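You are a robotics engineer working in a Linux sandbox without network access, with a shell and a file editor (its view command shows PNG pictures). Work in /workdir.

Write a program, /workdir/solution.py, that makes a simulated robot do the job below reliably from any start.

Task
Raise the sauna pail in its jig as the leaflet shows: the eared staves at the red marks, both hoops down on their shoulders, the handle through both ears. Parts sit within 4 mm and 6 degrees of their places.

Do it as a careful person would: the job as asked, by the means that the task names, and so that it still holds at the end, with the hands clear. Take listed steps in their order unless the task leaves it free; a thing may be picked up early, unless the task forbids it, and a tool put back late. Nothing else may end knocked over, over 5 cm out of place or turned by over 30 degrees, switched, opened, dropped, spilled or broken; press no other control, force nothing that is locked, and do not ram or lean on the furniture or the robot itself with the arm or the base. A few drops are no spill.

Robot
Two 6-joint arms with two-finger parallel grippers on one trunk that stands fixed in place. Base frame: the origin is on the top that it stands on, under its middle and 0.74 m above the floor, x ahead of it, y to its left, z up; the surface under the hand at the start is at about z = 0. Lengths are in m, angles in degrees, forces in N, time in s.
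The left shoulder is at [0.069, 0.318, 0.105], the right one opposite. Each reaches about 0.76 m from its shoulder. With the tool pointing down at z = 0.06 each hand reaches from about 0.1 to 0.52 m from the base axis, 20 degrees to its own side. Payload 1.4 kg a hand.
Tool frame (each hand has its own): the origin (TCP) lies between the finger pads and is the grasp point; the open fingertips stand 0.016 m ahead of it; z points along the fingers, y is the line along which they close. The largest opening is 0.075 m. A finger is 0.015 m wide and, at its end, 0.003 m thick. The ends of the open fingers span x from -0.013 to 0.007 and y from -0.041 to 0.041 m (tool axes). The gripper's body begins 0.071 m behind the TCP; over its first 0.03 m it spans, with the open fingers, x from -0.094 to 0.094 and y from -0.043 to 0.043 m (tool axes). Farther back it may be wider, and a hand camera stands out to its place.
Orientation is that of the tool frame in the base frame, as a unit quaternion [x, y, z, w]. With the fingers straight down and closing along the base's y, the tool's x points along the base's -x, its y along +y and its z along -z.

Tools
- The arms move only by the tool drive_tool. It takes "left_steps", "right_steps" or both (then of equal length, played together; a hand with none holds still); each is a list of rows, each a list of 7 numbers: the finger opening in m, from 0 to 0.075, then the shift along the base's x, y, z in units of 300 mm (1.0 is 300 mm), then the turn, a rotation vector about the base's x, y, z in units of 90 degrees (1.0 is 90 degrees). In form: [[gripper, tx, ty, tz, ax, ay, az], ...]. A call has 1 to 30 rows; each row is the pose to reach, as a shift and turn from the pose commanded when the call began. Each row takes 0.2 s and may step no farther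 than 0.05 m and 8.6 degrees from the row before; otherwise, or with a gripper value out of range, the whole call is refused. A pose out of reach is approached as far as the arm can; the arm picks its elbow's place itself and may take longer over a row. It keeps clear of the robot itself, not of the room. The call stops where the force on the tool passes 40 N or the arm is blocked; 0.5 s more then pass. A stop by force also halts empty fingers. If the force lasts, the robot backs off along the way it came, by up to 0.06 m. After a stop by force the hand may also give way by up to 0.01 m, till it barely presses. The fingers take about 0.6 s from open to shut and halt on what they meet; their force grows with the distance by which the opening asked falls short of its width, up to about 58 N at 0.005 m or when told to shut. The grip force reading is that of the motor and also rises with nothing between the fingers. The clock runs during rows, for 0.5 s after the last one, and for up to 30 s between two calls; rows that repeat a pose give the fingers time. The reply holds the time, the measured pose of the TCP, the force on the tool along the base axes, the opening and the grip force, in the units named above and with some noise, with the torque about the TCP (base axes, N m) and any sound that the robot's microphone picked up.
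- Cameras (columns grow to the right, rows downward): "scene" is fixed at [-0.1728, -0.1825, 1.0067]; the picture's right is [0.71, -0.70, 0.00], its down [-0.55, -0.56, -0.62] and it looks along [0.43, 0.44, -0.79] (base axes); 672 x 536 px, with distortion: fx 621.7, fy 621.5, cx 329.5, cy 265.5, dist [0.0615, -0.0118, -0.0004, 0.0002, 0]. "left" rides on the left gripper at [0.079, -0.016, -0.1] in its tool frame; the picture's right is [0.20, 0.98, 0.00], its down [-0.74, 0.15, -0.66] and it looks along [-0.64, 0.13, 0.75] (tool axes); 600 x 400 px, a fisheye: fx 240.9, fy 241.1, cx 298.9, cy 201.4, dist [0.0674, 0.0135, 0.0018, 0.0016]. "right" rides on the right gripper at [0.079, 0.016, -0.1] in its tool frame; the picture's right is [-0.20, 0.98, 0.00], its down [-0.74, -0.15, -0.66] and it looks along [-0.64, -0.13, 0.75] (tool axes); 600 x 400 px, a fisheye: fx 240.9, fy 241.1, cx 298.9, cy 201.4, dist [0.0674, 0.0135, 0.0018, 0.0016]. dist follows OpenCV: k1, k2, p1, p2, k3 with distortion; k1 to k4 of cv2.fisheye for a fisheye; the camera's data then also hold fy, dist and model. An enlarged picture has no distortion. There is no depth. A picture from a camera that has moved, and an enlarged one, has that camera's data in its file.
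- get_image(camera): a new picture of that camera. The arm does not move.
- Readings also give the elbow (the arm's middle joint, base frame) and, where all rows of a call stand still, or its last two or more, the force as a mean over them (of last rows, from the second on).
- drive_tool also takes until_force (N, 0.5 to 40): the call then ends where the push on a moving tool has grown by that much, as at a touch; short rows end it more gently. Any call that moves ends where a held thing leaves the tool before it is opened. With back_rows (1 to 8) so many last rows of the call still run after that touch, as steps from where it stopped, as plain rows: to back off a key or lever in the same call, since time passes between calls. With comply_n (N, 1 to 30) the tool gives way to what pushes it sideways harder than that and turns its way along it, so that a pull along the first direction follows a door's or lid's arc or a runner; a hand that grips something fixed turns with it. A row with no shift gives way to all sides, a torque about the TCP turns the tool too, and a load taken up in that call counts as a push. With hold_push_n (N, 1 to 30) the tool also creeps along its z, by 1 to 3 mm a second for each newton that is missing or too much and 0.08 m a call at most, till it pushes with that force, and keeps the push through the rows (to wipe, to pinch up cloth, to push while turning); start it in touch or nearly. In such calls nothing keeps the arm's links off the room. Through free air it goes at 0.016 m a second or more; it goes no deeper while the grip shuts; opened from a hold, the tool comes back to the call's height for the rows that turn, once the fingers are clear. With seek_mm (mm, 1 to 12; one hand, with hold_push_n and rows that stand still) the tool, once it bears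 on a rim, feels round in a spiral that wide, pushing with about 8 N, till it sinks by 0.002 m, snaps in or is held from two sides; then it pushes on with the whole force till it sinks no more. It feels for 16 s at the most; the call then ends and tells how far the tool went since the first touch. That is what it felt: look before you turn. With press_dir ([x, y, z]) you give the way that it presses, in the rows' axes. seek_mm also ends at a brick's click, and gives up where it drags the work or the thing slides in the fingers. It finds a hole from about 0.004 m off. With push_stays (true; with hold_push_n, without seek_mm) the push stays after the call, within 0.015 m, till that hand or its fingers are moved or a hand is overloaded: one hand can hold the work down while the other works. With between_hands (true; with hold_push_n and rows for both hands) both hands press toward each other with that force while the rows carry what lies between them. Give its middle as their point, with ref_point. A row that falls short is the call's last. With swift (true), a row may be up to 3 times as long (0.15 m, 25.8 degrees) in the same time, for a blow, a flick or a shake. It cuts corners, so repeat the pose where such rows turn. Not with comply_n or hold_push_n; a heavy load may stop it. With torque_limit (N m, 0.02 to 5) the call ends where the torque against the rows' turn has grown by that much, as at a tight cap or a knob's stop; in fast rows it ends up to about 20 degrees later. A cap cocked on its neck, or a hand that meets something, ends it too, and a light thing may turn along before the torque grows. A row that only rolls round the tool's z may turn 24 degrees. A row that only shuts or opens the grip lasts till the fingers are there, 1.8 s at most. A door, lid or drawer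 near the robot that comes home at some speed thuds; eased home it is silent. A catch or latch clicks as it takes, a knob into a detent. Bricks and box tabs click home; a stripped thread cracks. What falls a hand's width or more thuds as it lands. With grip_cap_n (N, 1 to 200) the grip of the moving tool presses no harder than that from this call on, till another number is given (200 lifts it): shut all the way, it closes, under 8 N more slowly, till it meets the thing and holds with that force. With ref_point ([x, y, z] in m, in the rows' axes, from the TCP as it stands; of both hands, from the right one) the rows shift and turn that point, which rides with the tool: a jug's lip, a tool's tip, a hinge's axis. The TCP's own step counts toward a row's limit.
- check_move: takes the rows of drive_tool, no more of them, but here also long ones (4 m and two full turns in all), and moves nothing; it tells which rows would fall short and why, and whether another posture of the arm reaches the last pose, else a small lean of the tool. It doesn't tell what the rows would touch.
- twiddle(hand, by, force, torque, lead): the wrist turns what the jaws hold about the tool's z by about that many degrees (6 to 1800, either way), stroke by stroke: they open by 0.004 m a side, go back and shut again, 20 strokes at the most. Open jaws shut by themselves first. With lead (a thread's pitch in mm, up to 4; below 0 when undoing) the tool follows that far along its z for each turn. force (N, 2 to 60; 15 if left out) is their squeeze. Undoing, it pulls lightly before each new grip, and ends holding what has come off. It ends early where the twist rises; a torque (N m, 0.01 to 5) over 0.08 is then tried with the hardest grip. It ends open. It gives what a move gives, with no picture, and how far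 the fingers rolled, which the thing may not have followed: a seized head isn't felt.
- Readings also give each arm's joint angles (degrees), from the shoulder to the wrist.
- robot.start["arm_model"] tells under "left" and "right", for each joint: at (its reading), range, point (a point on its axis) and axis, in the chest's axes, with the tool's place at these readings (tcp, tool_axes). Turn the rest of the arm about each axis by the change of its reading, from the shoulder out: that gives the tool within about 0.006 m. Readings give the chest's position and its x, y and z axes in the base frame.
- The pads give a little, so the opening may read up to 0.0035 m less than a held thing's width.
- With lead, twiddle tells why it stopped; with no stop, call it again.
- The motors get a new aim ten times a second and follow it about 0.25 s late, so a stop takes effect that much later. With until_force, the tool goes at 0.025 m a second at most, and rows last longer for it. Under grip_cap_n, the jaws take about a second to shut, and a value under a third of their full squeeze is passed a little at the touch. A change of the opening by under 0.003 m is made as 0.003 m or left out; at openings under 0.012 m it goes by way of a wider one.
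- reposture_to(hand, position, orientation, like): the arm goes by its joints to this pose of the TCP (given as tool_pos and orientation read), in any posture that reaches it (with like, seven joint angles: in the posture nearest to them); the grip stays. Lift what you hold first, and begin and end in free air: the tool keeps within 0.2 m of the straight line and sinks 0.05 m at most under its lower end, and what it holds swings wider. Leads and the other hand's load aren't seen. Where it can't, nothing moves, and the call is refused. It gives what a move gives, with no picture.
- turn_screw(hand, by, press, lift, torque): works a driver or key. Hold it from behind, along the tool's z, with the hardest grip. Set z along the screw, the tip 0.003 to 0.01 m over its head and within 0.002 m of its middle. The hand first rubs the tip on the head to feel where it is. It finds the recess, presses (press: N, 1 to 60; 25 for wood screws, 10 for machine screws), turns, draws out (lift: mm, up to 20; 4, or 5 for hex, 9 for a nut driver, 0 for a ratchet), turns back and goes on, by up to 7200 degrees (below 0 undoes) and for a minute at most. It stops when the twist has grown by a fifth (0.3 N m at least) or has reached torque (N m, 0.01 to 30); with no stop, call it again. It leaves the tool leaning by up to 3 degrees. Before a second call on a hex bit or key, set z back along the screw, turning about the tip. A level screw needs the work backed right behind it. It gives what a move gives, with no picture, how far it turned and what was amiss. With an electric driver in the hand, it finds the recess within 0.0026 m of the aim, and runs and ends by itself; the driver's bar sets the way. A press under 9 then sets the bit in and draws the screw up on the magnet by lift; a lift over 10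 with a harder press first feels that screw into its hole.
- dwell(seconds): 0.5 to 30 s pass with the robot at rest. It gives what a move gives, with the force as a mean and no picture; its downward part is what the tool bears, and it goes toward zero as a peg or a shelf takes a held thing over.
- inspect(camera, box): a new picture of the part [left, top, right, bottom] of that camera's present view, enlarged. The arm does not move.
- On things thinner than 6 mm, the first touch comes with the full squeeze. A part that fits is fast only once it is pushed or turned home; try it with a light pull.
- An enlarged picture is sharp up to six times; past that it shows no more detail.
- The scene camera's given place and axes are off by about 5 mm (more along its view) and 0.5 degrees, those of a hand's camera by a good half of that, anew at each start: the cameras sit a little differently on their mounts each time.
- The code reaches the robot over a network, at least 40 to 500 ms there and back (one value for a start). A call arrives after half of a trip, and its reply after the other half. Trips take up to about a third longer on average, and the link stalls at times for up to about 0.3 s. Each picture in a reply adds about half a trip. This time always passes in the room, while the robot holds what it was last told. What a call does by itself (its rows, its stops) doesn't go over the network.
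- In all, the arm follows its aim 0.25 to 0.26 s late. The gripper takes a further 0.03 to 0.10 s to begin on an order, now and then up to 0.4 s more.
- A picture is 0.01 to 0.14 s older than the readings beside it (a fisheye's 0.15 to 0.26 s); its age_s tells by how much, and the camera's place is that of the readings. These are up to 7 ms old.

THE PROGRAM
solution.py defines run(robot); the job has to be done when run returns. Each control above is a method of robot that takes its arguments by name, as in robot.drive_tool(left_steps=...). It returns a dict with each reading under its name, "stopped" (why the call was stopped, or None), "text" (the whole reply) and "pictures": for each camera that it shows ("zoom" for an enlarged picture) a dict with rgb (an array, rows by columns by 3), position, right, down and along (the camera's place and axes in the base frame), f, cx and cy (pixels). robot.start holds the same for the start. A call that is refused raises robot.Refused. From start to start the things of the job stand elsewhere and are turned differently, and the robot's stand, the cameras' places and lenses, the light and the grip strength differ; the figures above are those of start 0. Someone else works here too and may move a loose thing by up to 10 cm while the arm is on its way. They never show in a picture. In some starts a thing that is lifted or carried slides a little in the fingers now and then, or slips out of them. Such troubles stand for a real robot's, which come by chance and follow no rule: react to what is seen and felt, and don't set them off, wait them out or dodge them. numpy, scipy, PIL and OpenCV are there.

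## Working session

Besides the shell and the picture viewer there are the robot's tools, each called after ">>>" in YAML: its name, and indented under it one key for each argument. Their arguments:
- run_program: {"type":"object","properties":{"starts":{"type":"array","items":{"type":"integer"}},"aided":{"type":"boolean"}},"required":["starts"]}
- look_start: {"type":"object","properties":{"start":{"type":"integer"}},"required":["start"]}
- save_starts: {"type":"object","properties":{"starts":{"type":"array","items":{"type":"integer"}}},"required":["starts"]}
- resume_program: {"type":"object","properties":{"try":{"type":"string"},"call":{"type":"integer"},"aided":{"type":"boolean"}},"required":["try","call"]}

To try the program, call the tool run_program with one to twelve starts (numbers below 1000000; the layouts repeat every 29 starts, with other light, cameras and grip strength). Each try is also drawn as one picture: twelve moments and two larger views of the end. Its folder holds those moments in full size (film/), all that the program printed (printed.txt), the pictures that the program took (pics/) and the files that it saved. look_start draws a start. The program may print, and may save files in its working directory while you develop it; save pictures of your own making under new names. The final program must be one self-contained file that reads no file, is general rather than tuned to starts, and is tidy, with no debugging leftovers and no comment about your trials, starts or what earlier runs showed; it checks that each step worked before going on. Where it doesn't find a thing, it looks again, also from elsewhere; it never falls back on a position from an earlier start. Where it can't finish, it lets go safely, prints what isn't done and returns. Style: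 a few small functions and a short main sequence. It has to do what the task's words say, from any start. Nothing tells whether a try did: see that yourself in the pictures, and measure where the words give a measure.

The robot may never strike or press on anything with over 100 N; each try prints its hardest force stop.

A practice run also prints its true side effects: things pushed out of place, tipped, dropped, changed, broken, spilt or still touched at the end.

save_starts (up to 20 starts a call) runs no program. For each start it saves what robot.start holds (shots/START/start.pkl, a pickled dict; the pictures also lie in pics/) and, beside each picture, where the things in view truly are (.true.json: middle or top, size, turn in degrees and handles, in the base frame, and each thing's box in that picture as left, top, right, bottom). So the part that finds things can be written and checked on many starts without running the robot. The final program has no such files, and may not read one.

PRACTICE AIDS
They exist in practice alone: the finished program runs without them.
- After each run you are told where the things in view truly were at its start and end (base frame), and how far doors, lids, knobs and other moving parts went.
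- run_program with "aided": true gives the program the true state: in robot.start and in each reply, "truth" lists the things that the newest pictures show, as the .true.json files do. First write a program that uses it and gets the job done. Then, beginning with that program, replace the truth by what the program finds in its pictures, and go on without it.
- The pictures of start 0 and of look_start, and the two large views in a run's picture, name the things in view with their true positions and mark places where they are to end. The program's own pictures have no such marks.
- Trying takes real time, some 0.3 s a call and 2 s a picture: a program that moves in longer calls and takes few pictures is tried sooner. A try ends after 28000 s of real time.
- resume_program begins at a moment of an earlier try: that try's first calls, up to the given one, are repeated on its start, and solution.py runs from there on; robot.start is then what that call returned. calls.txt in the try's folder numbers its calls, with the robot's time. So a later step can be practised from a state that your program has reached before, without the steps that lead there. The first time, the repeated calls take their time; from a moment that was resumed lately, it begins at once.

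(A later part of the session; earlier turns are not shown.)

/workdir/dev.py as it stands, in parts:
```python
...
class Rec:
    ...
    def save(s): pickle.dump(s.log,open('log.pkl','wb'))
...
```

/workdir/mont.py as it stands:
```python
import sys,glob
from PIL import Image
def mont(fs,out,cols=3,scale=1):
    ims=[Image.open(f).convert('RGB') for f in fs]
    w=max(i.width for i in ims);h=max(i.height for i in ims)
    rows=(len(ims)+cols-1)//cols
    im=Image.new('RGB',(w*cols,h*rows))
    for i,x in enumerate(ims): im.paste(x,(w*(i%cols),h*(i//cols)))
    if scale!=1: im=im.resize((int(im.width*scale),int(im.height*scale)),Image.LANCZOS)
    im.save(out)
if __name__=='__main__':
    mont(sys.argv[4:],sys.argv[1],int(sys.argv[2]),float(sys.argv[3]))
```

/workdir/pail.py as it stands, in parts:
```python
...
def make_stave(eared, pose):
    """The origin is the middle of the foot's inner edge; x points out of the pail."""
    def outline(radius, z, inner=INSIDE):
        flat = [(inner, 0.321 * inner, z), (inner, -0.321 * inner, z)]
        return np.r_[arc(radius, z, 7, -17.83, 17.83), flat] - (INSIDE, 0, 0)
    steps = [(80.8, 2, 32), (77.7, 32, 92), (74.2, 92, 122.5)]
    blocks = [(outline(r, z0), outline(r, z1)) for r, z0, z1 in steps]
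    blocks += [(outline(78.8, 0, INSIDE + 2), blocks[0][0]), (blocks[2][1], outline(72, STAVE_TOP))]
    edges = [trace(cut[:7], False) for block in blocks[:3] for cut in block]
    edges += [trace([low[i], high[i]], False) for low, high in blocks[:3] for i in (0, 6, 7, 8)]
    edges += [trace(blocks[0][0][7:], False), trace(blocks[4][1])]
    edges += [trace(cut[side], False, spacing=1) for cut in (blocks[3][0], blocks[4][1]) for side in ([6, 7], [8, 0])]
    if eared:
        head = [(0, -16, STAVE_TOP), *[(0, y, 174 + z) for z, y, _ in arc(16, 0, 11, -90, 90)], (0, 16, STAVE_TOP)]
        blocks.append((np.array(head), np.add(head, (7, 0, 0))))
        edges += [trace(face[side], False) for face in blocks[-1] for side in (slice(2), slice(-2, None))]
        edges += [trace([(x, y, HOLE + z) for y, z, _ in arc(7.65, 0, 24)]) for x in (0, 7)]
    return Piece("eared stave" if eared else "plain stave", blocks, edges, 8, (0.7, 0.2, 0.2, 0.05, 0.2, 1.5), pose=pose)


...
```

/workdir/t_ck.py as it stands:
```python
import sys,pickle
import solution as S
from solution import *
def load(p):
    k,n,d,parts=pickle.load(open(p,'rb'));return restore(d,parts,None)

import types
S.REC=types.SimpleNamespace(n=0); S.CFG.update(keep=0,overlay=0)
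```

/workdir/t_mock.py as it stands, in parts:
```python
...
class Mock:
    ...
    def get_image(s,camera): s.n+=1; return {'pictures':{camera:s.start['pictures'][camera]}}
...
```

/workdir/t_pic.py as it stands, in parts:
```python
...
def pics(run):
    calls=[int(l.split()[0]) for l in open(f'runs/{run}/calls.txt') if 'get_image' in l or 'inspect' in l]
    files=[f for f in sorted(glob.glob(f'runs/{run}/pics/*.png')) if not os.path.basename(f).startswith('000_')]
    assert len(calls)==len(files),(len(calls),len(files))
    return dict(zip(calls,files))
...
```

```bash
cd /workdir; awk '/^== 2 /,/^== 4 /' runs/037_start61/log.txt | grep -v "\] jig" | cut -c1-110 | sed 's/eared stave/ES/; s/^ *//' | head -150
```

```text
== 2 the bottom: call 16, 101s
route 25 rows 0.2s
[19] bottom 0.81 n145 [-1.27 -0.36 -0.38  0.1  -0.06 -0.11]
[19] bottom 0.80 n146 [ 0.03  0.02 -0.04  0.04 -0.03  0.02]
settle 1.86 in 1
TROUBLE at call 27: the way is blocked
route 1 rows 0.0s
[39] bottom 0.78 n147 [-0.1  -0.03  0.36  0.   -0.04 -0.03]
[39] bottom 0.78 n147 [-0.    0.    0.01  0.   -0.01  0.01]
settle 1.95 in 0
settle 0.82 in 4
[53] bottom 0.80 n157 [-0.31 -0.03 -0.34  0.07 -0.01 -0.13]
[53] bottom 0.80 n157 [ 0.    0.    0.    0.   -0.01 -0.03]
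near True [-1.1   0.15 -0.51 -0.07 -0.1  -0.17] 6 6
width 20.5
[57] bottom 0.71 n159 [ 0.04 -0.02 -0.06 -0.06  0.05 -0.09]
[57] bottom 0.73 n159 [ 0.05 -0.03 -0.11 -0.05  0.13 -0.08]
[57] bottom 0.73 n159 [-2.93 -0.05 -5.3  -0.06  0.11 -0.09]
[57] bottom 0.73 n159 [ -5.9   -0.07 -10.5   -0.05   0.12  -0.08]
route 57 rows 1.2s
[61] bottom 0.73 n158 [ 0.07 -0.2  -0.36  0.17  0.08  0.11]
[61] bottom 0.73 n158 [ 0.08 -0.17 -0.48  0.17  0.2   0.05]
[61] bottom 0.74 n158 [-2.93 -0.15 -5.65  0.18  0.18  0.06]
[61] bottom 0.73 n158 [ -5.94  -0.15 -10.83   0.18   0.18   0.06]
settle 0.33 in 1
[64] bottom 0.72 n158 [ 0.03 -0.13 -0.28  0.07  0.05 -0.12]
[64] bottom 0.71 n158 [ 0.03 -0.1  -0.35  0.1   0.11 -0.14]
[64] bottom 0.72 n158 [-2.99 -0.08 -5.5   0.1   0.11 -0.12]
[64] bottom 0.71 n158 [ -6.02  -0.05 -10.68   0.09   0.12  -0.15]
settle 0.38 in 3
[69] bottom 0.73 n158 [ 0.04 -0.12 -0.32  0.07  0.12 -0.06]
[69] bottom 0.73 n158 [ 0.02 -0.1  -0.41  0.09  0.27 -0.1 ]
[69] bottom 0.73 n158 [-2.97 -0.11 -5.59  0.09  0.27 -0.1 ]
[69] bottom 0.73 n158 [ -5.97  -0.12 -10.78   0.08   0.26  -0.1 ]
near True [ 0.13 -0.61  1.17 -0.41  0.2  -0.12] 3 2
[72] bottom 0.84 n139 [ 0.    0.07 -0.53  0.16 -0.15 -0.18]
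[72] bottom 0.84 n141 [ 0.04  0.05 -0.09  0.06 -0.07  0.02]
near True [ 0.13 -0.55  0.64 -0.25  0.05 -0.3 ] 1.3 1.3
== 3 the stave at 90 degrees: call 72, 240s
route 48 rows 3.2s
[76] ES 0.60 n189 [-0.72  0.02 -0.06  0.   -1.01  0.03]
[76] ES 0.72 n189 [ 0.6   0.02 -0.02 -0.   -0.39 -0.27]
settle 2.69 in 1
settle 2.35 in 10
[93] ES 0.64 n198 [ 0.65  0.06 -0.08 -0.   -0.27  0.45]
[93] ES 0.65 n198 [ 0.1   0.06 -0.06 -0.01 -0.06  0.01]
near True [-1.1  -0.94 -1.28  0.72 -0.06 -0.04] 6 6
width 6.2
[98] ES 0.84 n148 [ 1.09 -0.35 -0.7  -0.6   0.15  0.04]
[98] ES 0.85 n149 [ 1.55 -0.08 -1.03 -0.53 -0.14 -0.09]
[98] ES 0.85 n150 [-1.28 -0.42 -4.47 -0.49 -0.16 -0.2 ]
[98] ES 0.83 n152 [-4.31 -0.75 -8.11 -0.48 -0.15 -0.27]
[97] ES 0.77 n177 [ 0.52 -0.33  0.2   0.12  0.01 -0.26]
[97] ES 0.79 n175 [ 0.95 -0.34  0.14  0.1   0.4  -0.36]
[97] ES 0.79 n176 [-3.09 -0.07 -3.95  0.14  0.53 -0.34]
[97] ES 0.76 n175 [-4.88  0.1  -6.61  0.1  -0.14 -0.24]
route 51 rows 1.2s
[103] ES 0.00 n0 [0. 0. 0. 0. 0. 0.]
[102] ES 0.49 n173 [ 0.18  0.38 -0.19  0.37  0.04  0.16]
[102] ES 0.63 n166 [ 6.19 -0.13  0.44  0.26  1.76 -0.31]
[102] ES 0.64 n161 [ 1.94  0.02 -3.13  0.34  2.69 -0.35]
[102] ES 0.62 n167 [ 3.27  0.11 -1.8   0.28  1.17 -0.2 ]
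SLID at call 103 ES [ 6.   -0.09  1.29  0.34  2.69 -0.35]
TROUBLE at call 107: the way is blocked
route 48 rows 1.7s
[114] ES 0.19 n176 [ 0.02  0.12 -0.    0.43  0.02 -0.08]
[114] ES 0.27 n170 [-0.39  0.08  0.06  0.56  4.44 -0.12]
[114] ES 0.30 n172 [-0.02  0.22  0.2   0.48  3.93  0.09]
[114] ES 0.25 n139 [-2.67  0.16  0.2   0.09  4.42  0.11]
[113] ES 0.49 n160 [ 0.11  0.16 -0.04 -0.1   0.01  0.42]
[113] ES 0.54 n155 [ 2.92 -0.03  1.55 -0.08  1.65  0.24]
[113] ES 0.56 n157 [ 8.44  0.37 -0.54 -0.29  0.63  0.17]
[113] ES 0.56 n156 [10.02  0.82 -4.9  -0.33  0.81  0.33]
route 49 rows 0.9s
[118] ES 0.00 n0 [0. 0. 0. 0. 0. 0.]
[117] ES 0.50 n159 [ 0.35  0.06 -0.02  0.33  0.03  0.46]
[117] ES 0.56 n154 [ 2.01 -0.08 -1.83  0.27  1.67 -0.03]
[117] ES 0.55 n154 [ 1.99 -0.09 -0.14  0.3   1.76  0.04]
[117] ES 0.59 n150 [ 1.99 -0.15  0.51  0.38  2.98 -0.14]
settle 4.64 in 14
[134] ES 0.00 n0 [0. 0. 0. 0. 0. 0.]
[133] ES 0.58 n159 [ 0.25  0.07 -0.02  0.33  0.03  0.23]
[133] ES 0.67 n154 [ 3.02 -0.08  0.71  0.3   1.34 -0.03]
[133] ES 0.68 n157 [ 0.23 -0.12 -2.27  0.29  0.61  0.07]
[133] ES 0.71 n155 [ 1.73 -0.21 -0.65  0.29  1.5  -0.1 ]
SLID at call 134 ES [ 9.84 -0.13  8.2   0.29  1.5  -0.1 ]
settle 2.79 in 14
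[150] ES 0.00 n0 [0. 0. 0. 0. 0. 0.]
[149] ES 0.60 n155 [-0.06 -0.05  0.01  0.08  0.02  0.1 ]
[149] ES 0.62 n150 [ 0.   -0.15 -0.96  0.1   1.59 -0.11]
[149] ES 0.70 n152 [ 1.81 -0.12  2.99  0.14  0.9   0.07]
[149] ES 0.62 n152 [ 2.28 -0.25  0.99  0.09  0.4   0.01]
near False [-1.3   2.73 -1.48  0.23  0.4   0.02] 3 2.5
[152] ES 0.00 n0 [0. 0. 0. 0. 0. 0.]
[151] ES 0.57 n155 [-0.04  0.   -0.01  0.19  0.02  0.2 ]
[151] ES 0.56 n150 [-0.35 -0.04 -0.84  0.21  1.8  -0.07]
[151] ES 0.66 n152 [ 1.86 -0.08  3.14  0.22  0.93  0.13]
[151] ES 0.55 n150 [ 3.44 -0.16  3.66  0.26  1.62 -0.04]
settle 2.79 in 14
[168] ES 0.00 n0 [0. 0. 0. 0. 0. 0.]
[167] ES 0.58 n153 [ 0.25 -0.04  0.16  0.2   0.01  0.07]
[167] ES 0.55 n154 [-1.15  0.12 -0.06  0.22  0.33 -0.  ]
[167] ES 0.69 n153 [ 2.19 -0.03  3.63  0.2   0.5  -0.04]
[167] ES 0.55 n152 [ 1.3  -0.12  2.36  0.29  1.03  0.  ]
SLID at call 168 ES [ 6.26 -0.05  8.04  0.2   0.5  -0.04]
near False [ -3.52   1.01 -10.31   0.54   0.77  -0.24] 3 2.5
[170] ES 0.00 n0 [0. 0. 0. 0. 0. 0.]
[169] ES 0.68 n153 [ 0.    0.01  0.01  0.05 -0.    0.06]
[169] ES 0.69 n153 [ 0.01 -0.   -0.05  0.06  0.02  0.07]
[169] ES 0.52 n150 [ 1.13 -0.08  1.68  0.14  1.07 -0.  ]
[169] ES 0.46 n145 [ 2.42 -0.22  3.24  0.11  1.13 -0.  ]
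settle 1.16 in 7
[179] ES 0.00 n0 [0. 0. 0. 0. 0. 0.]
[178] ES 0.71 n153 [-0.32  0.01 -0.07 -0.17  0.    0.35]
[178] ES 0.72 n150 [-0.7   0.09  0.78 -0.08  0.78  0.32]
[178] ES 0.58 n146 [ 3.03 -0.04  3.12 -0.09  1.85  0.17]
[178] ES 0.56 n145 [ 3.5   0.01  4.41 -0.13  0.8   0.3 ]
near False [ 3.16  0.51 -0.03 -0.07 -0.63  0.33] 3 2.5
[181] ES 0.00 n0 [0. 0. 0. 0. 0. 0.]
[180] ES 0.69 n153 [-0.26  0.01 -0.03 -0.15 -0.    0.34]
[180] ES 0.70 n152 [-0.7   0.1   0.81 -0.07  0.24  0.39]
[180] ES 0.56 n149 [ 2.25 -0.06  2.45 -0.07  1.69  0.17]
[180] ES 0.57 n148 [ 2.16 -0.08  2.25 -0.15 -0.24  0.45]
settle 0.64 in 9
[192] ES 0.00 n0 [0. 0. 0. 0. 0. 0.]
[191] ES 0.66 n153 [ 0.1  -0.01  0.1  -0.24  0.01  0.37]
[191] ES 0.71 n147 [-0.85  0.17  1.62 -0.06  2.2   0.24]
[191] ES 0.58 n149 [ 1.47  0.    2.61 -0.09  1.96  0.26]
[191] ES 0.54 n144 [ 2.94 -0.09  3.83 -0.16  1.18  0.38]
near True [ 0.77  0.59 -0.46 -0.1  -0.34  0.1 ] 3 2.5
[195] ES 0.00 n0 [0. 0. 0. 0. 0. 0.]
[194] ES 0.59 n154 [-0.03 -0.09 -0.03 -0.43  0.03  0.42]
[194] ES 0.65 n146 [-0.56 -0.04 -0.15 -0.26  3.94  0.01]
[194] ES 0.61 n151 [-0.68  0.07  0.12 -0.28  1.65  0.35]
[194] ES 0.50 n141 [ 2.27 -0.16  2.15 -0.31  4.08  0.12]
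near False [  4.57 -19.28  12.19  -3.79  -1.33  -0.95] 4 3
[203] ES 0.00 n0 [0. 0. 0. 0. 0. 0.]
[202] ES 0.66 n154 [ 0.52 -0.06  0.11 -0.41  0.04  0.58]
[202] ES 0.68 n148 [ 0.9   0.01  1.08 -0.28  2.77  0.26]
[202] ES 0.57 n148 [ 1.21 -0.07  1.89 -0.27  3.05  0.29]
[202] ES 0.55 n144 [ 2.25 -0.14  1.86 -0.28  2.13  0.35]
settle 0.76 in 5
[210] ES 0.00 n0 [0. 0. 0. 0. 0. 0.]
[209] ES 0.66 n154 [ 0.5  -0.05  0.15 -0.49  0.03  0.53]
[209] ES 0.72 n148 [ 0.39  0.04  1.25 -0.34  2.91  0.25]
[209] ES 0.56 n146 [ 2.79 -0.15  2.83 -0.36  2.5   0.34]
[209] ES 0.56 n144 [ 2.18 -0.19  2.16 -0.4   1.78  0.39]
near True [-0.24 -0.23  0.92 -0.25 -0.28  0.04] 3 2.5
[213] ES 0.00 n0 [0. 0. 0. 0. 0. 0.]
[212] ES 0.67 n154 [ 0.23  0.02  0.02 -0.31  0.03  0.66]
```

```bash
cd /workdir; cat ov.sh; ./ov.sh 037_start61 3 0.45 97 98 102 103 113 114; awk '/^== 3 /,/^== 4 /' runs/037_start61/log.txt | grep -E "near|TROUB|SLID|route|settle|width" | cut -c1-110 | sed 's/eared stave/ES/; s/^ *//' | tail -32; cat runs/037_start61/printed.txt | head -20
```

```text
#!/bin/bash
# usage: ov.sh run cols scale n1 n2 ...
r=$(ls -d /workdir/runs/$1*|head -1); c=$2; s=$3; shift 3; f=""
for n in "$@"; do f="$f $r/ov/$(printf %04d $((10#$n))).jpg"; done
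python3 /workdir/mont.py /workdir/v/a.png $c $s $f
settle 2.79 in 14
near False [-1.3   2.73 -1.48  0.23  0.4   0.02] 3 2.5
settle 2.79 in 14
SLID at call 168 ES [ 6.26 -0.05  8.04  0.2   0.5  -0.04]
near False [ -3.52   1.01 -10.31   0.54   0.77  -0.24] 3 2.5
settle 1.16 in 7
near False [ 3.16  0.51 -0.03 -0.07 -0.63  0.33] 3 2.5
settle 0.64 in 9
near True [ 0.77  0.59 -0.46 -0.1  -0.34  0.1 ] 3 2.5
near False [  4.57 -19.28  12.19  -3.79  -1.33  -0.95] 4 3
settle 0.76 in 5
near True [-0.24 -0.23  0.92 -0.25 -0.28  0.04] 3 2.5
near False [  6.7  -14.7   12.07  -3.12  -1.64  -0.65] 4 3
route 50 rows 1.3s
route 54 rows 2.3s
settle 0.53 in 2
settle 0.66 in 2
near True [-0.43  0.34 -1.03 -0.1   0.07  0.22] 3 2.5
near False [  1.9  -10.97   8.12  -2.23  -0.61  -0.26] 4 3
settle 0.68 in 1
near True [ 0.23  1.08 -0.54  0.35 -0.13  0.09] 3 2.5
near False [-0.72 -9.11  7.13 -1.74 -0.13 -0.43] 4 3
settle 0.56 in 3
near True [ 0.17 -0.14  0.25  0.12 -0.    0.25] 3 2.5
near False [ -0.63 -10.3    7.09  -2.05  -0.25  -0.56] 4 3
SLID at call 272 ES [-1.14 -0.01 -0.9  -0.34  8.16  0.28]
settle 0.66 in 4
near True [-0.12 -0.08 -0.56  0.33  0.07 -0.06] 3 2.5
near True [ 0.36 -2.23 -1.56 -0.17 -0.06 -0.2 ] 4 3
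near False [-2.61 -0.12 -0.24 -0.08  0.38  4.78] 3 4
route 28 rows 0.1s
near True [ 1.12  0.02  0.34 -0.55 -0.71  0.28] 3 4
   TROUBLE at call 27: the way is blocked
Trouble: the way is blocked
   SLID at call 103 eared stave [ 6.   -0.09  1.29  0.34  2.69 -0.35]
   TROUBLE at call 107: the way is blocked
Trouble: the way is blocked
   SLID at call 134 eared stave [ 9.84 -0.13  8.2   0.29  1.5  -0.1 ]
   SLID at call 168 eared stave [ 6.26 -0.05  8.04  0.2   0.5  -0.04]
Trouble: the eared stave does not go down
   SLID at call 272 eared stave [-1.14 -0.01 -0.9  -0.34  8.16  0.28]
   TROUBLE at call 301: the fingers are not round the eared stave
Trouble: the fingers are not round the eared stave
== end: call 943, 2751s cpu 177 0:0 1:1 2:16 3:72 4:288 5:348 6:384 7:419 8:458 9:497 10:536 11:569 12:600 13:635 14:724 15:726 16:798 17:800 18:911
```

View /workdir/v/a.png

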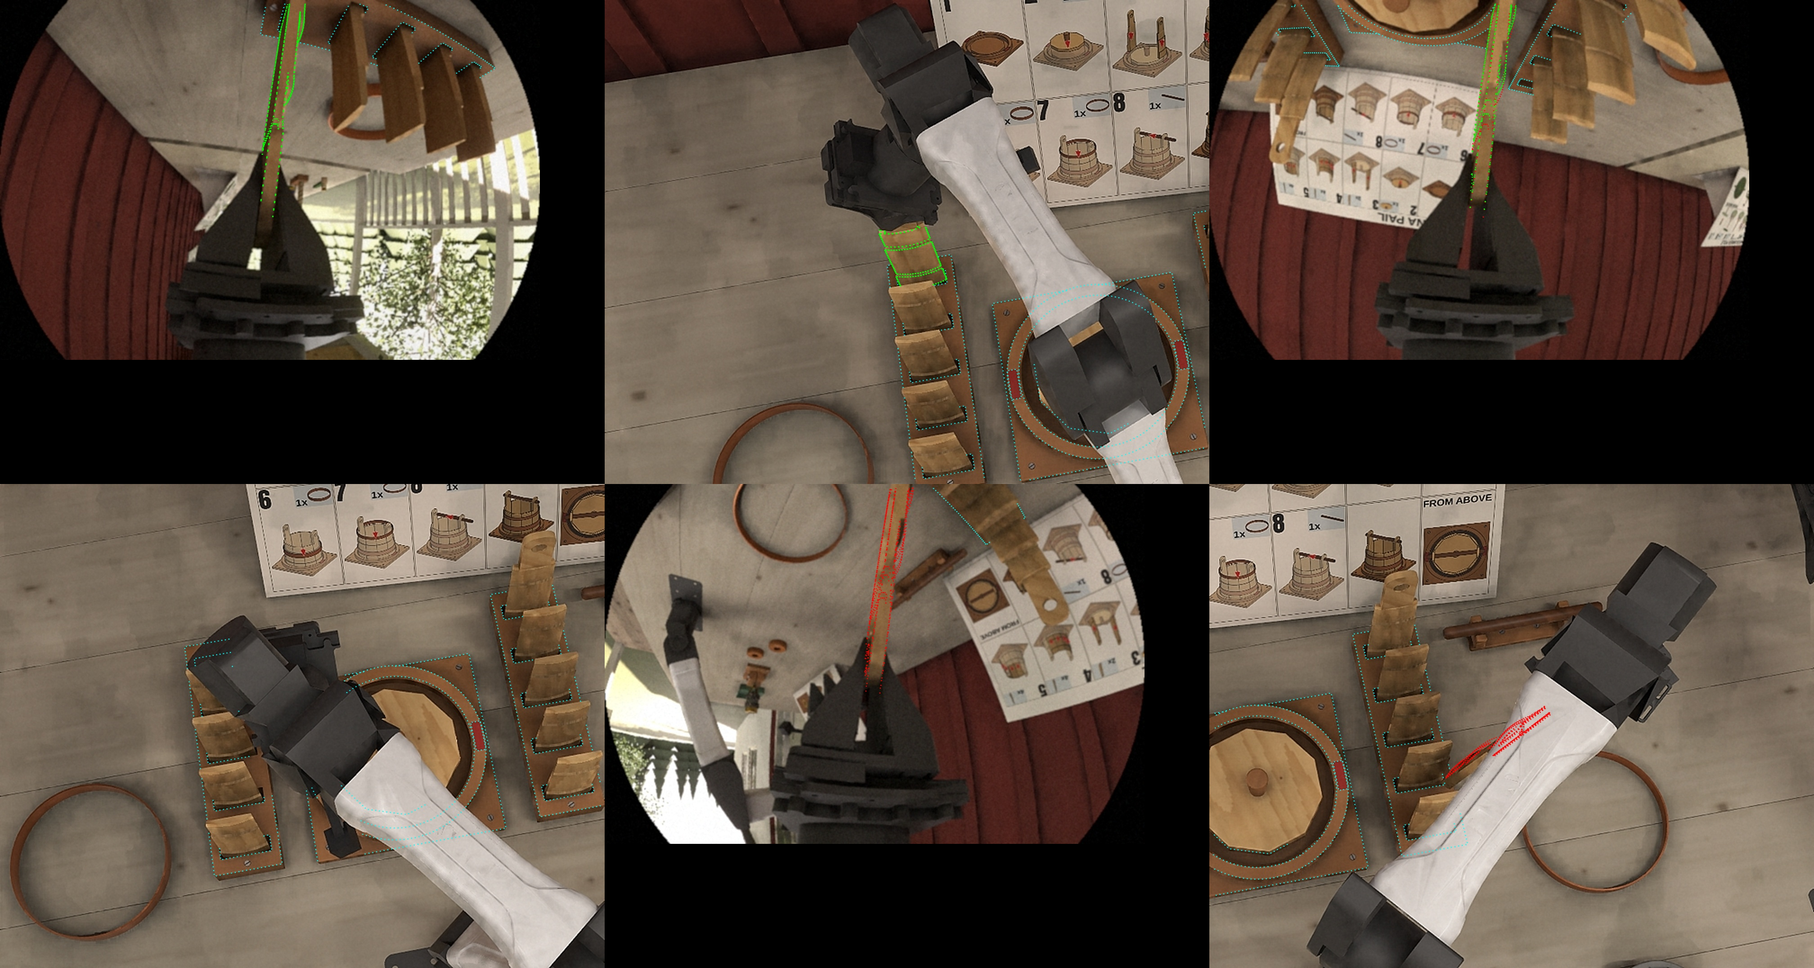

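```bash
cd /workdir; sed -n '94,120p' runs/037_start61/calls.txt | cut -c1-150; cat t_snap.py; cat t_pic.py; cp solution.py old/solution_037.py; cat > solution.py <<'E'
import numpy as np
def run(robot):
    r=robot.get_image(camera='scene')
    for t in r['truth']:
        if 'eared' in str(t): print(t)
    r=robot.get_image(camera='left')
    for t in r['truth']:
        if 'eared' in str(t): print(t)
    print(r['text'])
E
```

```text
94 171.6 s drive_tool
95 171.7 s get_image
96 173.7 s drive_tool
97 173.8 s get_image
98 174.0 s inspect
99 175.7 s drive_tool
100 183.5 s drive_tool
101 188.5 s drive_tool
102 188.6 s get_image
103 188.9 s inspect
104 190.3 s drive_tool
105 191.3 s drive_tool
106 192.3 s drive_tool
107 193.3 s drive_tool
108 194.8 s dwell
109 196.4 s drive_tool
110 204.7 s drive_tool
111 209.2 s drive_tool
112 209.2 s get_image
113 209.4 s get_image
114 209.6 s inspect
115 217.7 s drive_tool
116 222.3 s drive_tool
117 222.4 s get_image
118 222.6 s inspect
119 224.0 s drive_tool
120 225.0 s drive_tool
from t_pic import *
def snaps(run):
    f=open(f'runs/{run}/snap.pkl','rb'); out=[]
    while True:
        try: out.append(pickle.load(f))
        except EOFError: return out
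from t_ck import *
import glob,json,os
from PIL import Image
def pics(run):
    calls=[int(l.split()[0]) for l in open(f'runs/{run}/calls.txt') if 'get_image' in l or 'inspect' in l]
    files=[f for f in sorted(glob.glob(f'runs/{run}/pics/*.png')) if not os.path.basename(f).startswith('000_')]
    assert len(calls)==len(files),(len(calls),len(files))
    return dict(zip(calls,files))
def view_of(f):
    return View(dict(json.load(open(f[:-4]+'.json')),rgb=np.array(Image.open(f).convert('RGB'))))
def aligned(cell,f):
    """left-hand picture with the camera pose from the stated pose, the arm's errors and a jig fit"""
    v=view_of(f); a=cell.arm
    tool=v.stated@inv(MOUNT); q=a.solve(a.base@tool)
    if q is None: q=a.q
    for _ in range(20):
        p,J=a.nominal(q); q=q+np.linalg.solve(J,offset(tool,p))
    a.q=q; cell.view=v; v.tool=inv(a.mount()); cov=a.cov; a.cov=cov+20*DRIFT
    ok=cell.calibrate(cell.jig,lambda z: inv(a.pose(change=z)@a.mount(z)),lambda pose: cell.scenery(cell.jig,pose,pose)); a.cov=cov
    return ok
S.CFG['verbose']=0
def steps(run):
    L=[l for l in open(f'runs/{run}/log.txt') if l.startswith('== ') and not l.startswith('== end')]
    return [(int(l.split()[1]),int(l.split('call ')[1].split(',')[0])) for l in L]
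if __name__=='__main__':
    run=sys.argv[1]; slot=int(sys.argv[2]); P=pics(run); st=steps(run); lo,hi=map(int,sys.argv[3:5])
    for n,f in P.items():
        if 'left' not in f or not lo<=n<=hi: continue
        k=max(k for k,c in st if c<n); cell=load(f'runs/{run}/ck{k:02d}.pkl'); cell.hand=make_hand(12)
        ok=aligned(cell,f); ear=cell.staves[slot]
        seat=frame(rz={9:270,4:90}[slot])@frame(INSIDE+.2,0,FLOOR)
        fits=[cell.measure(ear,seat@frame(ry=r),(.5,1,.3,.5,1.5,1.5),40) for r in (2,0,-2,-4,-6)]
        sh,p=max(fits,key=lambda e:e[0])
        if sh>0.3: print(k,n,ok,round(sh,2),offset(inv(seat)@p,np.eye(4)),[round(f[0],2) for f in fits],flush=True)
```

>>> resume_program:
  try: "037_start61"
  call: 101
  aided: true

```text
start 61: the program ran to its end; ended at 189 s after 2 calls; force stops 0; side effects: pail stave4 is still touched; picture: runs/038_start61/film.png
truly, at the start (base frame, m): pail bottom middle [0.434, 0.699, 0.025], turned -89.0 degrees; plain stave middle [0.226, 0.52, 0.069], turned -90.0 degrees; plain stave middle [0.278, 0.52, 0.069], turned -90.0 degrees; plain stave middle [0.33, 0.52, 0.069], turned -90.0 degrees; plain stave middle [0.382, 0.52, 0.069], turned -90.0 degrees; eared stave middle [0.436, 0.519, 0.1], turned -90.0 degrees; plain stave middle [0.226, 0.18, 0.069], turned -90.0 degrees; plain stave middle [0.278, 0.18, 0.069], turned -90.0 degrees; plain stave middle [0.33, 0.18, 0.069], turned -90.0 degrees; plain stave middle [0.382, 0.18, 0.069], turned -90.0 degrees; eared stave middle [0.434, 0.18, 0.1], turned -90.0 degrees; broad hoop middle [0.244, 0.681, 0.011], turned -89.0 degrees; narrow hoop middle [0.207, 0.002, 0.007], turned -117.0 degrees; pail handle middle [0.44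, 0.025, 0.027], turned -90.0 degrees; new leather middle [0.3, -0.365, 0.008], turned -90.0 degrees; new leather middle [0.25, -0.44, 0.008], turned -90.0 degrees
truly, at the end (base frame, m): pail bottom middle [0.299, 0.35, 0.047], turned -162.0 degrees; plain stave middle [0.226, 0.52, 0.069], turned -90.0 degrees; plain stave middle [0.278, 0.52, 0.069], turned -90.0 degrees; plain stave middle [0.33, 0.52, 0.069], turned -90.0 degrees; plain stave middle [0.382, 0.52, 0.069], turned -90.0 degrees; eared stave middle [0.299, 0.437, 0.122], turned -180.0 degrees; plain stave middle [0.226, 0.18, 0.069], turned -90.0 degrees; plain stave middle [0.278, 0.18, 0.069], turned -90.0 degrees; plain stave middle [0.33, 0.18, 0.069], turned -90.0 degrees; plain stave middle [0.382, 0.18, 0.069], turned -90.0 degrees; eared stave middle [0.434, 0.18, 0.1], turned -90.0 degrees; broad hoop middle [0.244, 0.681, 0.011], turned -89.0 degrees; narrow hoop middle [0.207, 0.002, 0.007], turned -117.0 degrees; pail handle middle [0.44, 0.025, 0.027], turned -90.0 degrees; new leather middle [0.3, -0.365, 0.008], turned -90.0 degrees; new leather middle [0.25, -0.44, 0.008], turned -90.0 degrees
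{'name': 'eared stave', 'centre': [0.299, 0.437, 0.122], 'size': [0.05, 0.015, 0.187], 'yaw': -180.0, 'tilt': 1, 'foot_top_z': [0.028, 0.216]}
{'name': 'eared stave', 'centre': [0.434, 0.18, 0.1], 'size': [0.05, 0.015, 0.187], 'yaw': -90.0, 'tilt': 0, 'foot_top_z': [0.006, 0.193]}
{'name': 'eared stave', 'centre': [0.299, 0.437, 0.122], 'size': [0.05, 0.015, 0.187], 'yaw': -180.0, 'tilt': 1, 'foot_top_z': [0.028, 0.216]}
{'name': 'eared stave', 'centre': [0.434, 0.18, 0.1], 'size': [0.05, 0.015, 0.187], 'yaw': -90.0, 'tilt': 0, 'foot_top_z': [0.006, 0.193]}
taken
```

```bash
cd /workdir; cp old/solution_037.py solution.py; cat > t_e1.py <<'E'
from t_snap import *
run=sys.argv[1]; P=pics(run); out=[]
for n in map(int,sys.argv[2:]):
    im=np.array(Image.open(P[n]).convert('RGB'))[0:300,250:370]
    im=cv2.resize(im,None,fx=2.2,fy=2.2,interpolation=cv2.INTER_CUBIC); im=(255*(im/255)**0.7).astype(np.uint8)
    cv2.putText(im,str(n),(5,20),0,0.7,(255,255,0),2); out.append(im)
Image.fromarray(np.hstack(out)).save('v/a.png')
E
python3 t_e1.py 037_start61 97 102 113 117 133 178 272 2>&1 | tail -1 || true; python3 t_e1.py 037_start61 97 102 113 117 133 178 271
```

```text
(no output)
```

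View /workdir/v/a.png

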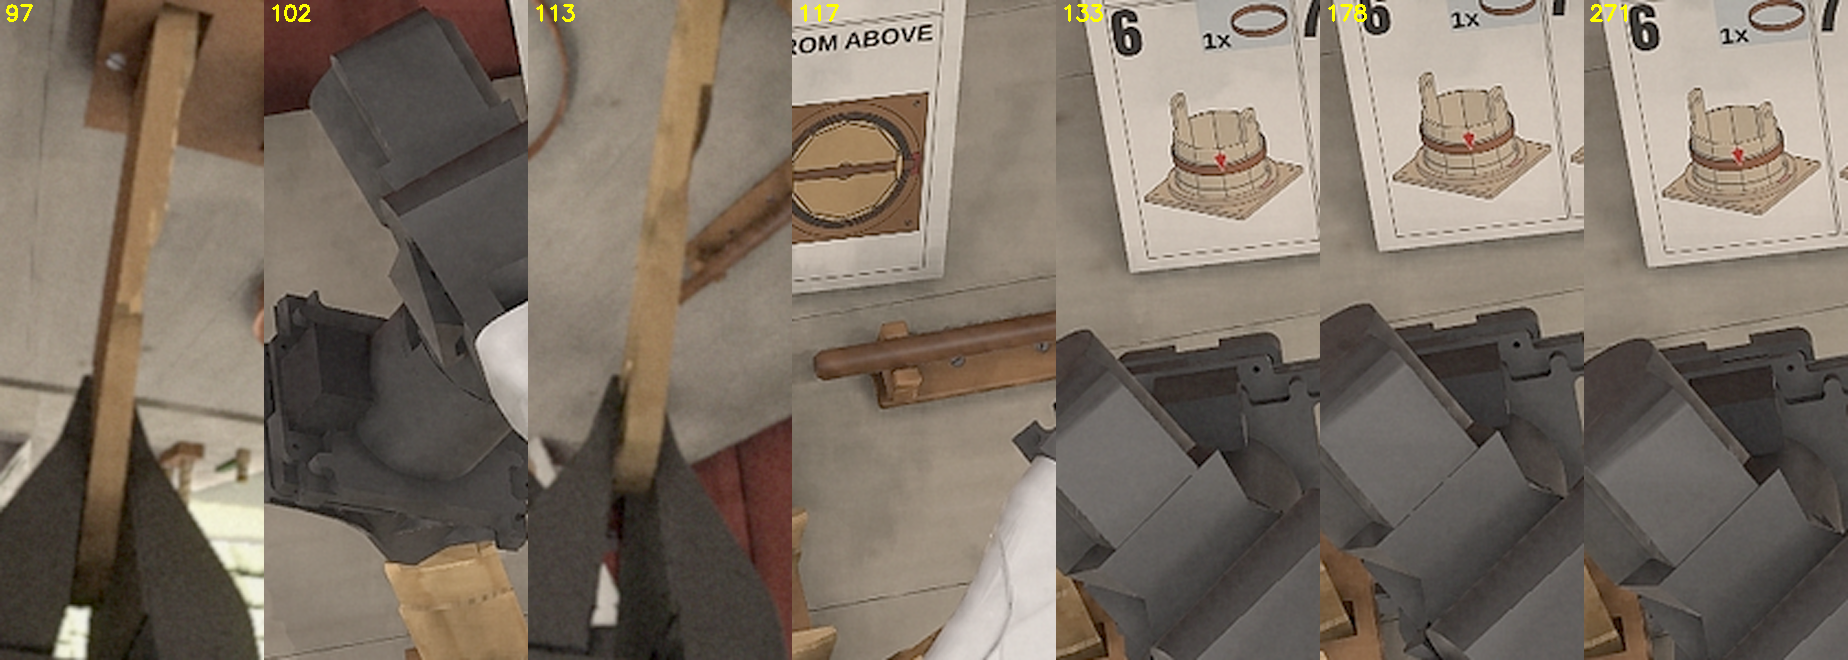

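```bash
cd /workdir; ls runs/037_start61/pics/*.png | sed 's/.*\///' | head -40 | tr '\n' ' '; grep -E "get_image|inspect" runs/037_start61/calls.txt | head -32 | awk '{print $1,$4}' | tr '\n' ' '
```

```text
000_left.png 000_right.png 000_scene.png 001_scene.png 002_left.png 006_left.png 009_left.png 013_left.png 017_left.png 021_left.png 027_left.png 051_left.png 067_left.png 069_left.png 072_left.png 077_left.png 081_left.png 086_left.png 090_left.png 095_left.png 1000_left.png 114_left.png 116_left.png 118_left.png 119_zoom.png 125_left.png 126_zoom.png 136_left.png 137_left.png 138_zoom.png 142_left.png 143_zoom.png 159_left.png 160_zoom.png 176_left.png 177_zoom.png 178_left.png 179_zoom.png 195_left.png 196_zoom.png 1 get_image 2 get_image 5 get_image 7 get_image 10 get_image 13 get_image 16 get_image 19 get_image 39 get_image 53 get_image 55 get_image 57 get_image 61 get_image 64 get_image 69 get_image 72 get_image 76 get_image 93 get_image 95 get_image 97 get_image 98 inspect 102 get_image 103 inspect 112 get_image 113 get_image 114 inspect 117 get_image 118 inspect 133 get_image 134 inspect 149 get_image 150 inspect 
```

```bash
cd /workdir; sed -i "s#files=\[f for f in sorted(glob.glob(f'runs/{run}/pics/\*.png'))#files=[f for f in sorted(glob.glob(f'runs/{run}/pics/*.png'),key=lambda f:int(os.path.basename(f).split('_')[0]))#" t_pic.py; python3 t_e1.py 037_start61 97 102 113 117 133 178 271
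```

```text
(no output)
```

View /workdir/v/a.png

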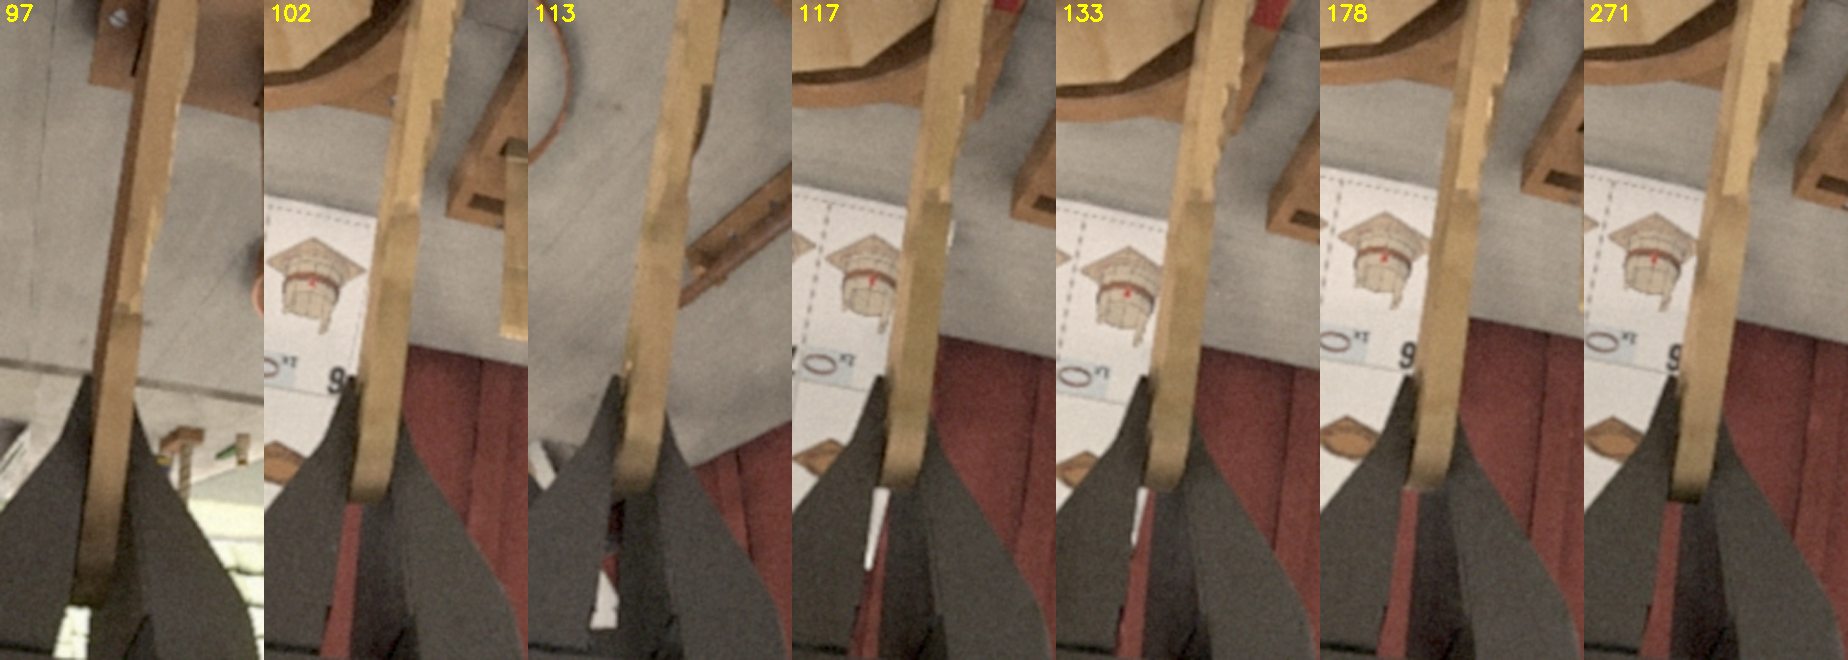

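```bash
cd /workdir; cat t_sl.py; awk '/^== 4 /,/^== 5 /' runs/037_start57/log.txt | grep -E "near|TROUB|SLID|route|settle|width" | cut -c1-110 | sed 's/eared stave/ES/; s/^ *//' | head -40;  grep -B3 -A3 -n "no free way" runs/037_start56/printed.txt; awk '/^== 2 /,/^== 5 /' runs/037_start56/log.txt | grep -E "==|near|TROUB|SLID|route|width" | cut -c1-110 | head -30
```

```text
from t_snap import *
def setup(run,c,e,P):
    al=[*c.staves,c.bottom,*c.hoops,c.handle]
    for p,pose,there in zip(al,e['poses'],e['there']):
        p.pose=pose
        if there and p not in c.parts: c.parts.append(p)
        if not there and p in c.parts: c.parts.remove(p)
    c.held=al[e['part']] if e['held'] else None; c.hand=make_hand(round(e['width'],1))
    c.view=view_of(P[e['n']]); c.view.world,c.view.tool=e['world'],e['tool']; return al[e['part']]
if __name__=='__main__':
  out=[]
  for s in map(int,sys.argv[1:]):
    run=f'031_start{s}'; P=pics(run); c=load(f'runs/{run}/ck02.pkl'); seen={}; base={}
    for e in snaps(run):
        if e['held'] and e['part']<10 and e['fisheye'] and e['r'][0]>0:
            seen[e['part']]=seen.get(e['part'],0)+1
            if seen[e['part']]>3: continue
            p=setup(run,c,e,P); tool=inv(e['world'])@e['tool']
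            if seen[e['part']]==1: base[e['part']]=e['r'][1]; first=e['grip']; continue
            g=base[e['part']]
            st=c.measure(p,g,(.4,.3,.4,.5,.15,.4),100)
            sl=[c.measure(p,inv(tool)@raised(tool@g,-d),(3,.3,3,.5,3,.4),100) for d in (0,6,12)]
            b=best_of(sl); o=lambda m:offset(m@inv(g),np.eye(4))
            print(s,e['n'],[q[1] for q in STAVES if q[0]==e['part']][0],'steady %.2f'%st[0],'slid %.2f'%b[0],o(b[1]),'| run',o(e['r'][1]),flush=True)
route 36 rows 0.8s
settle 0.65 in 1
settle 0.48 in 0
near True [-0.34 -1.03 -0.63  2.46 -0.16  1.89] 6 6
width 6.2
SLID at call 111 ES [ 0.28 -1.99  1.81  1.57  1.28  0.41]
route 48 rows 1.8s
settle 0.68 in 4
settle 0.23 in 3
near True [-0.31  0.47 -0.24  0.13  0.02 -0.08] 3 2.5
near False [-0.64  0.82  5.37  0.6   0.03 -0.01] 4 3
settle 0.68 in 1
near True [-0.25 -0.8   0.27 -0.21  0.11 -0.2 ] 3 2.5
near False [-1.87  0.72  5.21  0.22  0.14  0.11] 4 3
settle 0.32 in 4
near True [-0.09 -0.08 -0.3   0.07  0.06 -0.07] 3 2.5
near False [-1.51  0.48  5.41  0.69  0.04  0.21] 4 3
settle 0.50 in 5
near True [-0.2  -0.62  0.04 -0.02  0.27 -0.1 ] 3 2.5
near False [ 0.38  0.62  4.1   0.5  -0.11  0.05] 4 3
settle 0.47 in 1
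near True [-0.82 -0.07 -0.26 -0.18 -0.1   0.05] 3 2.5
near True [-0.93  0.08  0.96  0.05 -0.04  0.14] 4 3
near True [-0.55  0.25  0.44 -0.45  0.15  0.35] 3 4
1:Trouble: no free way was found
2-   SLID at call 208 plain stave [-1.17  0.24  2.12  0.05  1.5   0.12]
3-   SLID at call 212 plain stave [ 1.71  0.15 -1.68 -0.08 -1.76 -0.07]
4-== end: call 725, 2366s cpu 170 0:0 1:1 2:16 3:58 4:105 5:148 6:185 7:219 8:257 9:293 10:327 11:364 12:396 13:434 14:522 15:524 16:595 17:597 18:698
== 2 the bottom: call 16, 91s
   route 27 rows 0.1s
   near True [ 0.52  0.3   0.14 -0.09  0.31 -0.1 ] 6 6
   width 20.7
   route 62 rows 2.4s
   near True [-0.13 -0.19  1.4   0.37 -0.28  0.15] 3 2
   near True [-0.1  -0.2   0.27  0.02 -0.18  0.05] 1.3 1.3
== 3 the stave at 90 degrees: call 58, 214s
   route 54 rows 1.4s
   near True [-0.23 -0.53  0.85  0.28 -0.08 -0.23] 6 6
   width 6.2
   route 44 rows 0.8s
   near True [ 0.85  0.01 -0.12 -0.06 -0.08  0.15] 3 2.5
   near True [-0.55 -0.06  2.02  0.05  0.3  -0.04] 4 3
   near True [ 0.15  0.09  0.41 -0.01 -0.04  0.08] 3 4
== 4 the stave at 270 degrees: call 105, 444s
   route 41 rows 1.6s
   near True [-1.18  0.08 -0.32  0.09 -0.06  0.12] 6 6
   width 6.2
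   route 47 rows 1.2s
   near True [ 0.08  0.41  0.16  0.18 -0.12 -0.08] 3 2.5
   near True [-0.26  1.22  1.04  0.32 -0.03  0.09] 4 3
   near True [-0.22 -0.19 -0.27 -0.25  0.1   0.28] 3 4
== 5 the stave at 126 degrees: call 148, 608s
```

```bash
cd /workdir; awk '/^== 0 /,/^== 3 /' runs/037_start56/log.txt | cut -c1-120 | head -36; awk '/^== 4 /,/^== 5 /' runs/037_start57/log.txt | grep -v "\] jig" | cut -c1-110 | sed 's/eared stave/ES/; s/^ *//' | head -34; ./ov.sh 037_start57 3 0.45 99 106 110 111 115 116
```

```text
== 0 finding the jig: call 0, 0s
   [1] jig 0.70 n1318 [ 2.52 -1.99 -0.17 -0.17 -0.17 -0.32]
   [1] jig 0.31 n1319 [-12.85  -6.52  -0.52  -0.19  -0.17  -0.55]
   [1] jig 0.32 n1322 [ 4.48  7.9   0.37  0.13 -0.07 -4.49]
   [1] leaflet 0.93 n366 [-2.65 -0.15  0.31  0.27  0.98  1.17]
   [1] leaflet 0.66 n366 [-6.14 -7.5   0.12 -0.43  0.61  1.  ]
   [1] leaflet 0.65 n366 [ 0.51 -3.97  0.9   0.1   0.38 -1.95]
== 1 looking round: call 1, 11s
   [2] jig 0.83 n415 [ 8.79  4.9  -8.4   0.22 -0.97 -1.52]
   [2] hand 0.87 n52 [-4.87  0.41  0.17  0.24 -0.16 -0.13]
   route 37 rows 1.8s
   [5] jig 0.81 n715 [ 2.28  0.68  2.69  0.95 -0.7   0.44]
   [5] hand 1.00 n52 [-0.04 -0.02  0.23 -0.04 -0.02  0.01]
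   route 18 rows 0.1s
   [7] jig 0.81 n599 [-0.09 -0.67 -0.01 -0.03  0.02  0.1 ]
   [7] hand 0.96 n52 [ 0.01 -0.02  0.03  0.   -0.01 -0.02]
   route 34 rows 0.6s
   [10] jig 0.86 n674 [ 0.12  0.05 -0.22 -0.2   0.14 -0.01]
   [10] hand 1.00 n52 [-0.01 -0.02  0.08  0.   -0.01 -0.01]
   route 42 rows 0.3s
   [13] jig 0.92 n37 [-1.32 -1.77 -0.57  0.05 -0.01 -0.05]
   [13] bottom 0.34 n133 [-2.37 12.73  0.63 -0.11  0.05 -3.36]
   [13] bottom 0.00 n0 [0. 0. 0. 0. 0. 0.]
   [13] bottom 0.00 n28 [0. 0. 0. 0. 0. 0.]
   [13] broad hoop 0.34 n291 [ 0.63 -0.24 -2.53  0.23  0.25 -0.  ]
   [13] broad hoop 0.37 n348 [-3.18 10.89  0.06  0.1   0.02 -0.  ]
   [13] broad hoop 0.00 n51 [0. 0. 0. 0. 0. 0.]
   [13] narrow hoop 0.75 n300 [-1.46  3.22 -1.13  0.15  0.07  0.  ]
   [13] narrow hoop 0.00 n60 [0. 0. 0. 0. 0. 0.]
   [13] narrow hoop 0.00 n0 [0. 0. 0. 0. 0. 0.]
   [13] handle 0.78 n262 [-1.68 -0.18 -0.38 -0.02  0.   -0.03]
   [13] handle 0.60 n241 [-1.44 -1.05 -0.58  0.03 -0.   -0.09]
   [13] handle 0.45 n221 [ 1.33 -1.06 -0.44 -0.05  0.   -0.41]
   route 50 rows 0.2s
   [16] jig 0.00 n11 [0. 0. 0. 0. 0. 0.]
   [16] jig 0.00 n11 [0. 0. 0. 0. 0. 0.]
== 4 the stave at 270 degrees: call 95, 373s
route 36 rows 0.8s
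[99] ES 0.59 n144 [-1.89  0.02  0.04 -0.01 -0.15 -3.28]
[99] ES 0.60 n144 [-0.21  0.03 -0.   -0.01  0.07  0.07]
settle 0.65 in 1
settle 0.48 in 0
[106] ES 0.65 n165 [-0.96  0.03  0.14 -0.01  0.35  2.71]
[106] ES 0.67 n164 [-0.36  0.01  0.11 -0.01  0.15  0.3 ]
near True [-0.34 -1.03 -0.63  2.46 -0.16  1.89] 6 6
width 6.2
[111] ES 0.78 n145 [ 0.09 -0.17 -0.1   1.73  0.    0.29]
[111] ES 0.82 n147 [ 2.74 -0.54  2.3   1.9  -0.11 -0.14]
[111] ES 0.83 n148 [-0.69 -0.16 -1.07  1.87 -0.09 -0.02]
[111] ES 0.81 n148 [-3.72  0.15 -4.08  1.9  -0.08  0.32]
[110] ES 0.64 n126 [ 0.34 -2.11  0.15  1.16  0.    0.4 ]
[110] ES 0.75 n124 [ 0.28 -1.99  1.81  1.57  1.28  0.41]
[110] ES 0.70 n124 [-4.56 -1.81 -0.84  1.89  1.49  0.58]
[110] ES 0.61 n119 [-0.97 -1.17 -0.7  -0.42  0.05 -0.89]
SLID at call 111 ES [ 0.28 -1.99  1.81  1.57  1.28  0.41]
route 48 rows 1.8s
[116] ES 0.00 n0 [0. 0. 0. 0. 0. 0.]
[115] ES 0.72 n124 [-0.01 -0.09 -0.01  0.51 -0.01  0.32]
[115] ES 0.74 n124 [ 0.17 -0.13 -0.65  0.38 -0.33  0.27]
[115] ES 0.56 n120 [ 0.79 -0.22 -1.49  0.2  -0.76  0.26]
[115] ES 0.58 n118 [-3.66 -0.08 -5.04  0.27  0.06  0.14]
settle 0.68 in 4
[122] ES 0.00 n0 [0. 0. 0. 0. 0. 0.]
[121] ES 0.62 n123 [-0.   -0.05 -0.12  0.52  0.01  0.27]
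[121] ES 0.60 n123 [ 0.4  -0.17 -1.34  0.34 -0.33  0.21]
[121] ES 0.52 n119 [ 0.84 -0.23 -1.74  0.2  -0.33  0.15]
[121] ES 0.51 n114 [ 0.54 -0.25 -2.15  0.29  1.63 -0.19]
settle 0.23 in 3
[127] ES 0.00 n0 [0. 0. 0. 0. 0. 0.]
[126] ES 0.68 n123 [ 0.02 -0.05 -0.06  0.54  0.    0.33]
```

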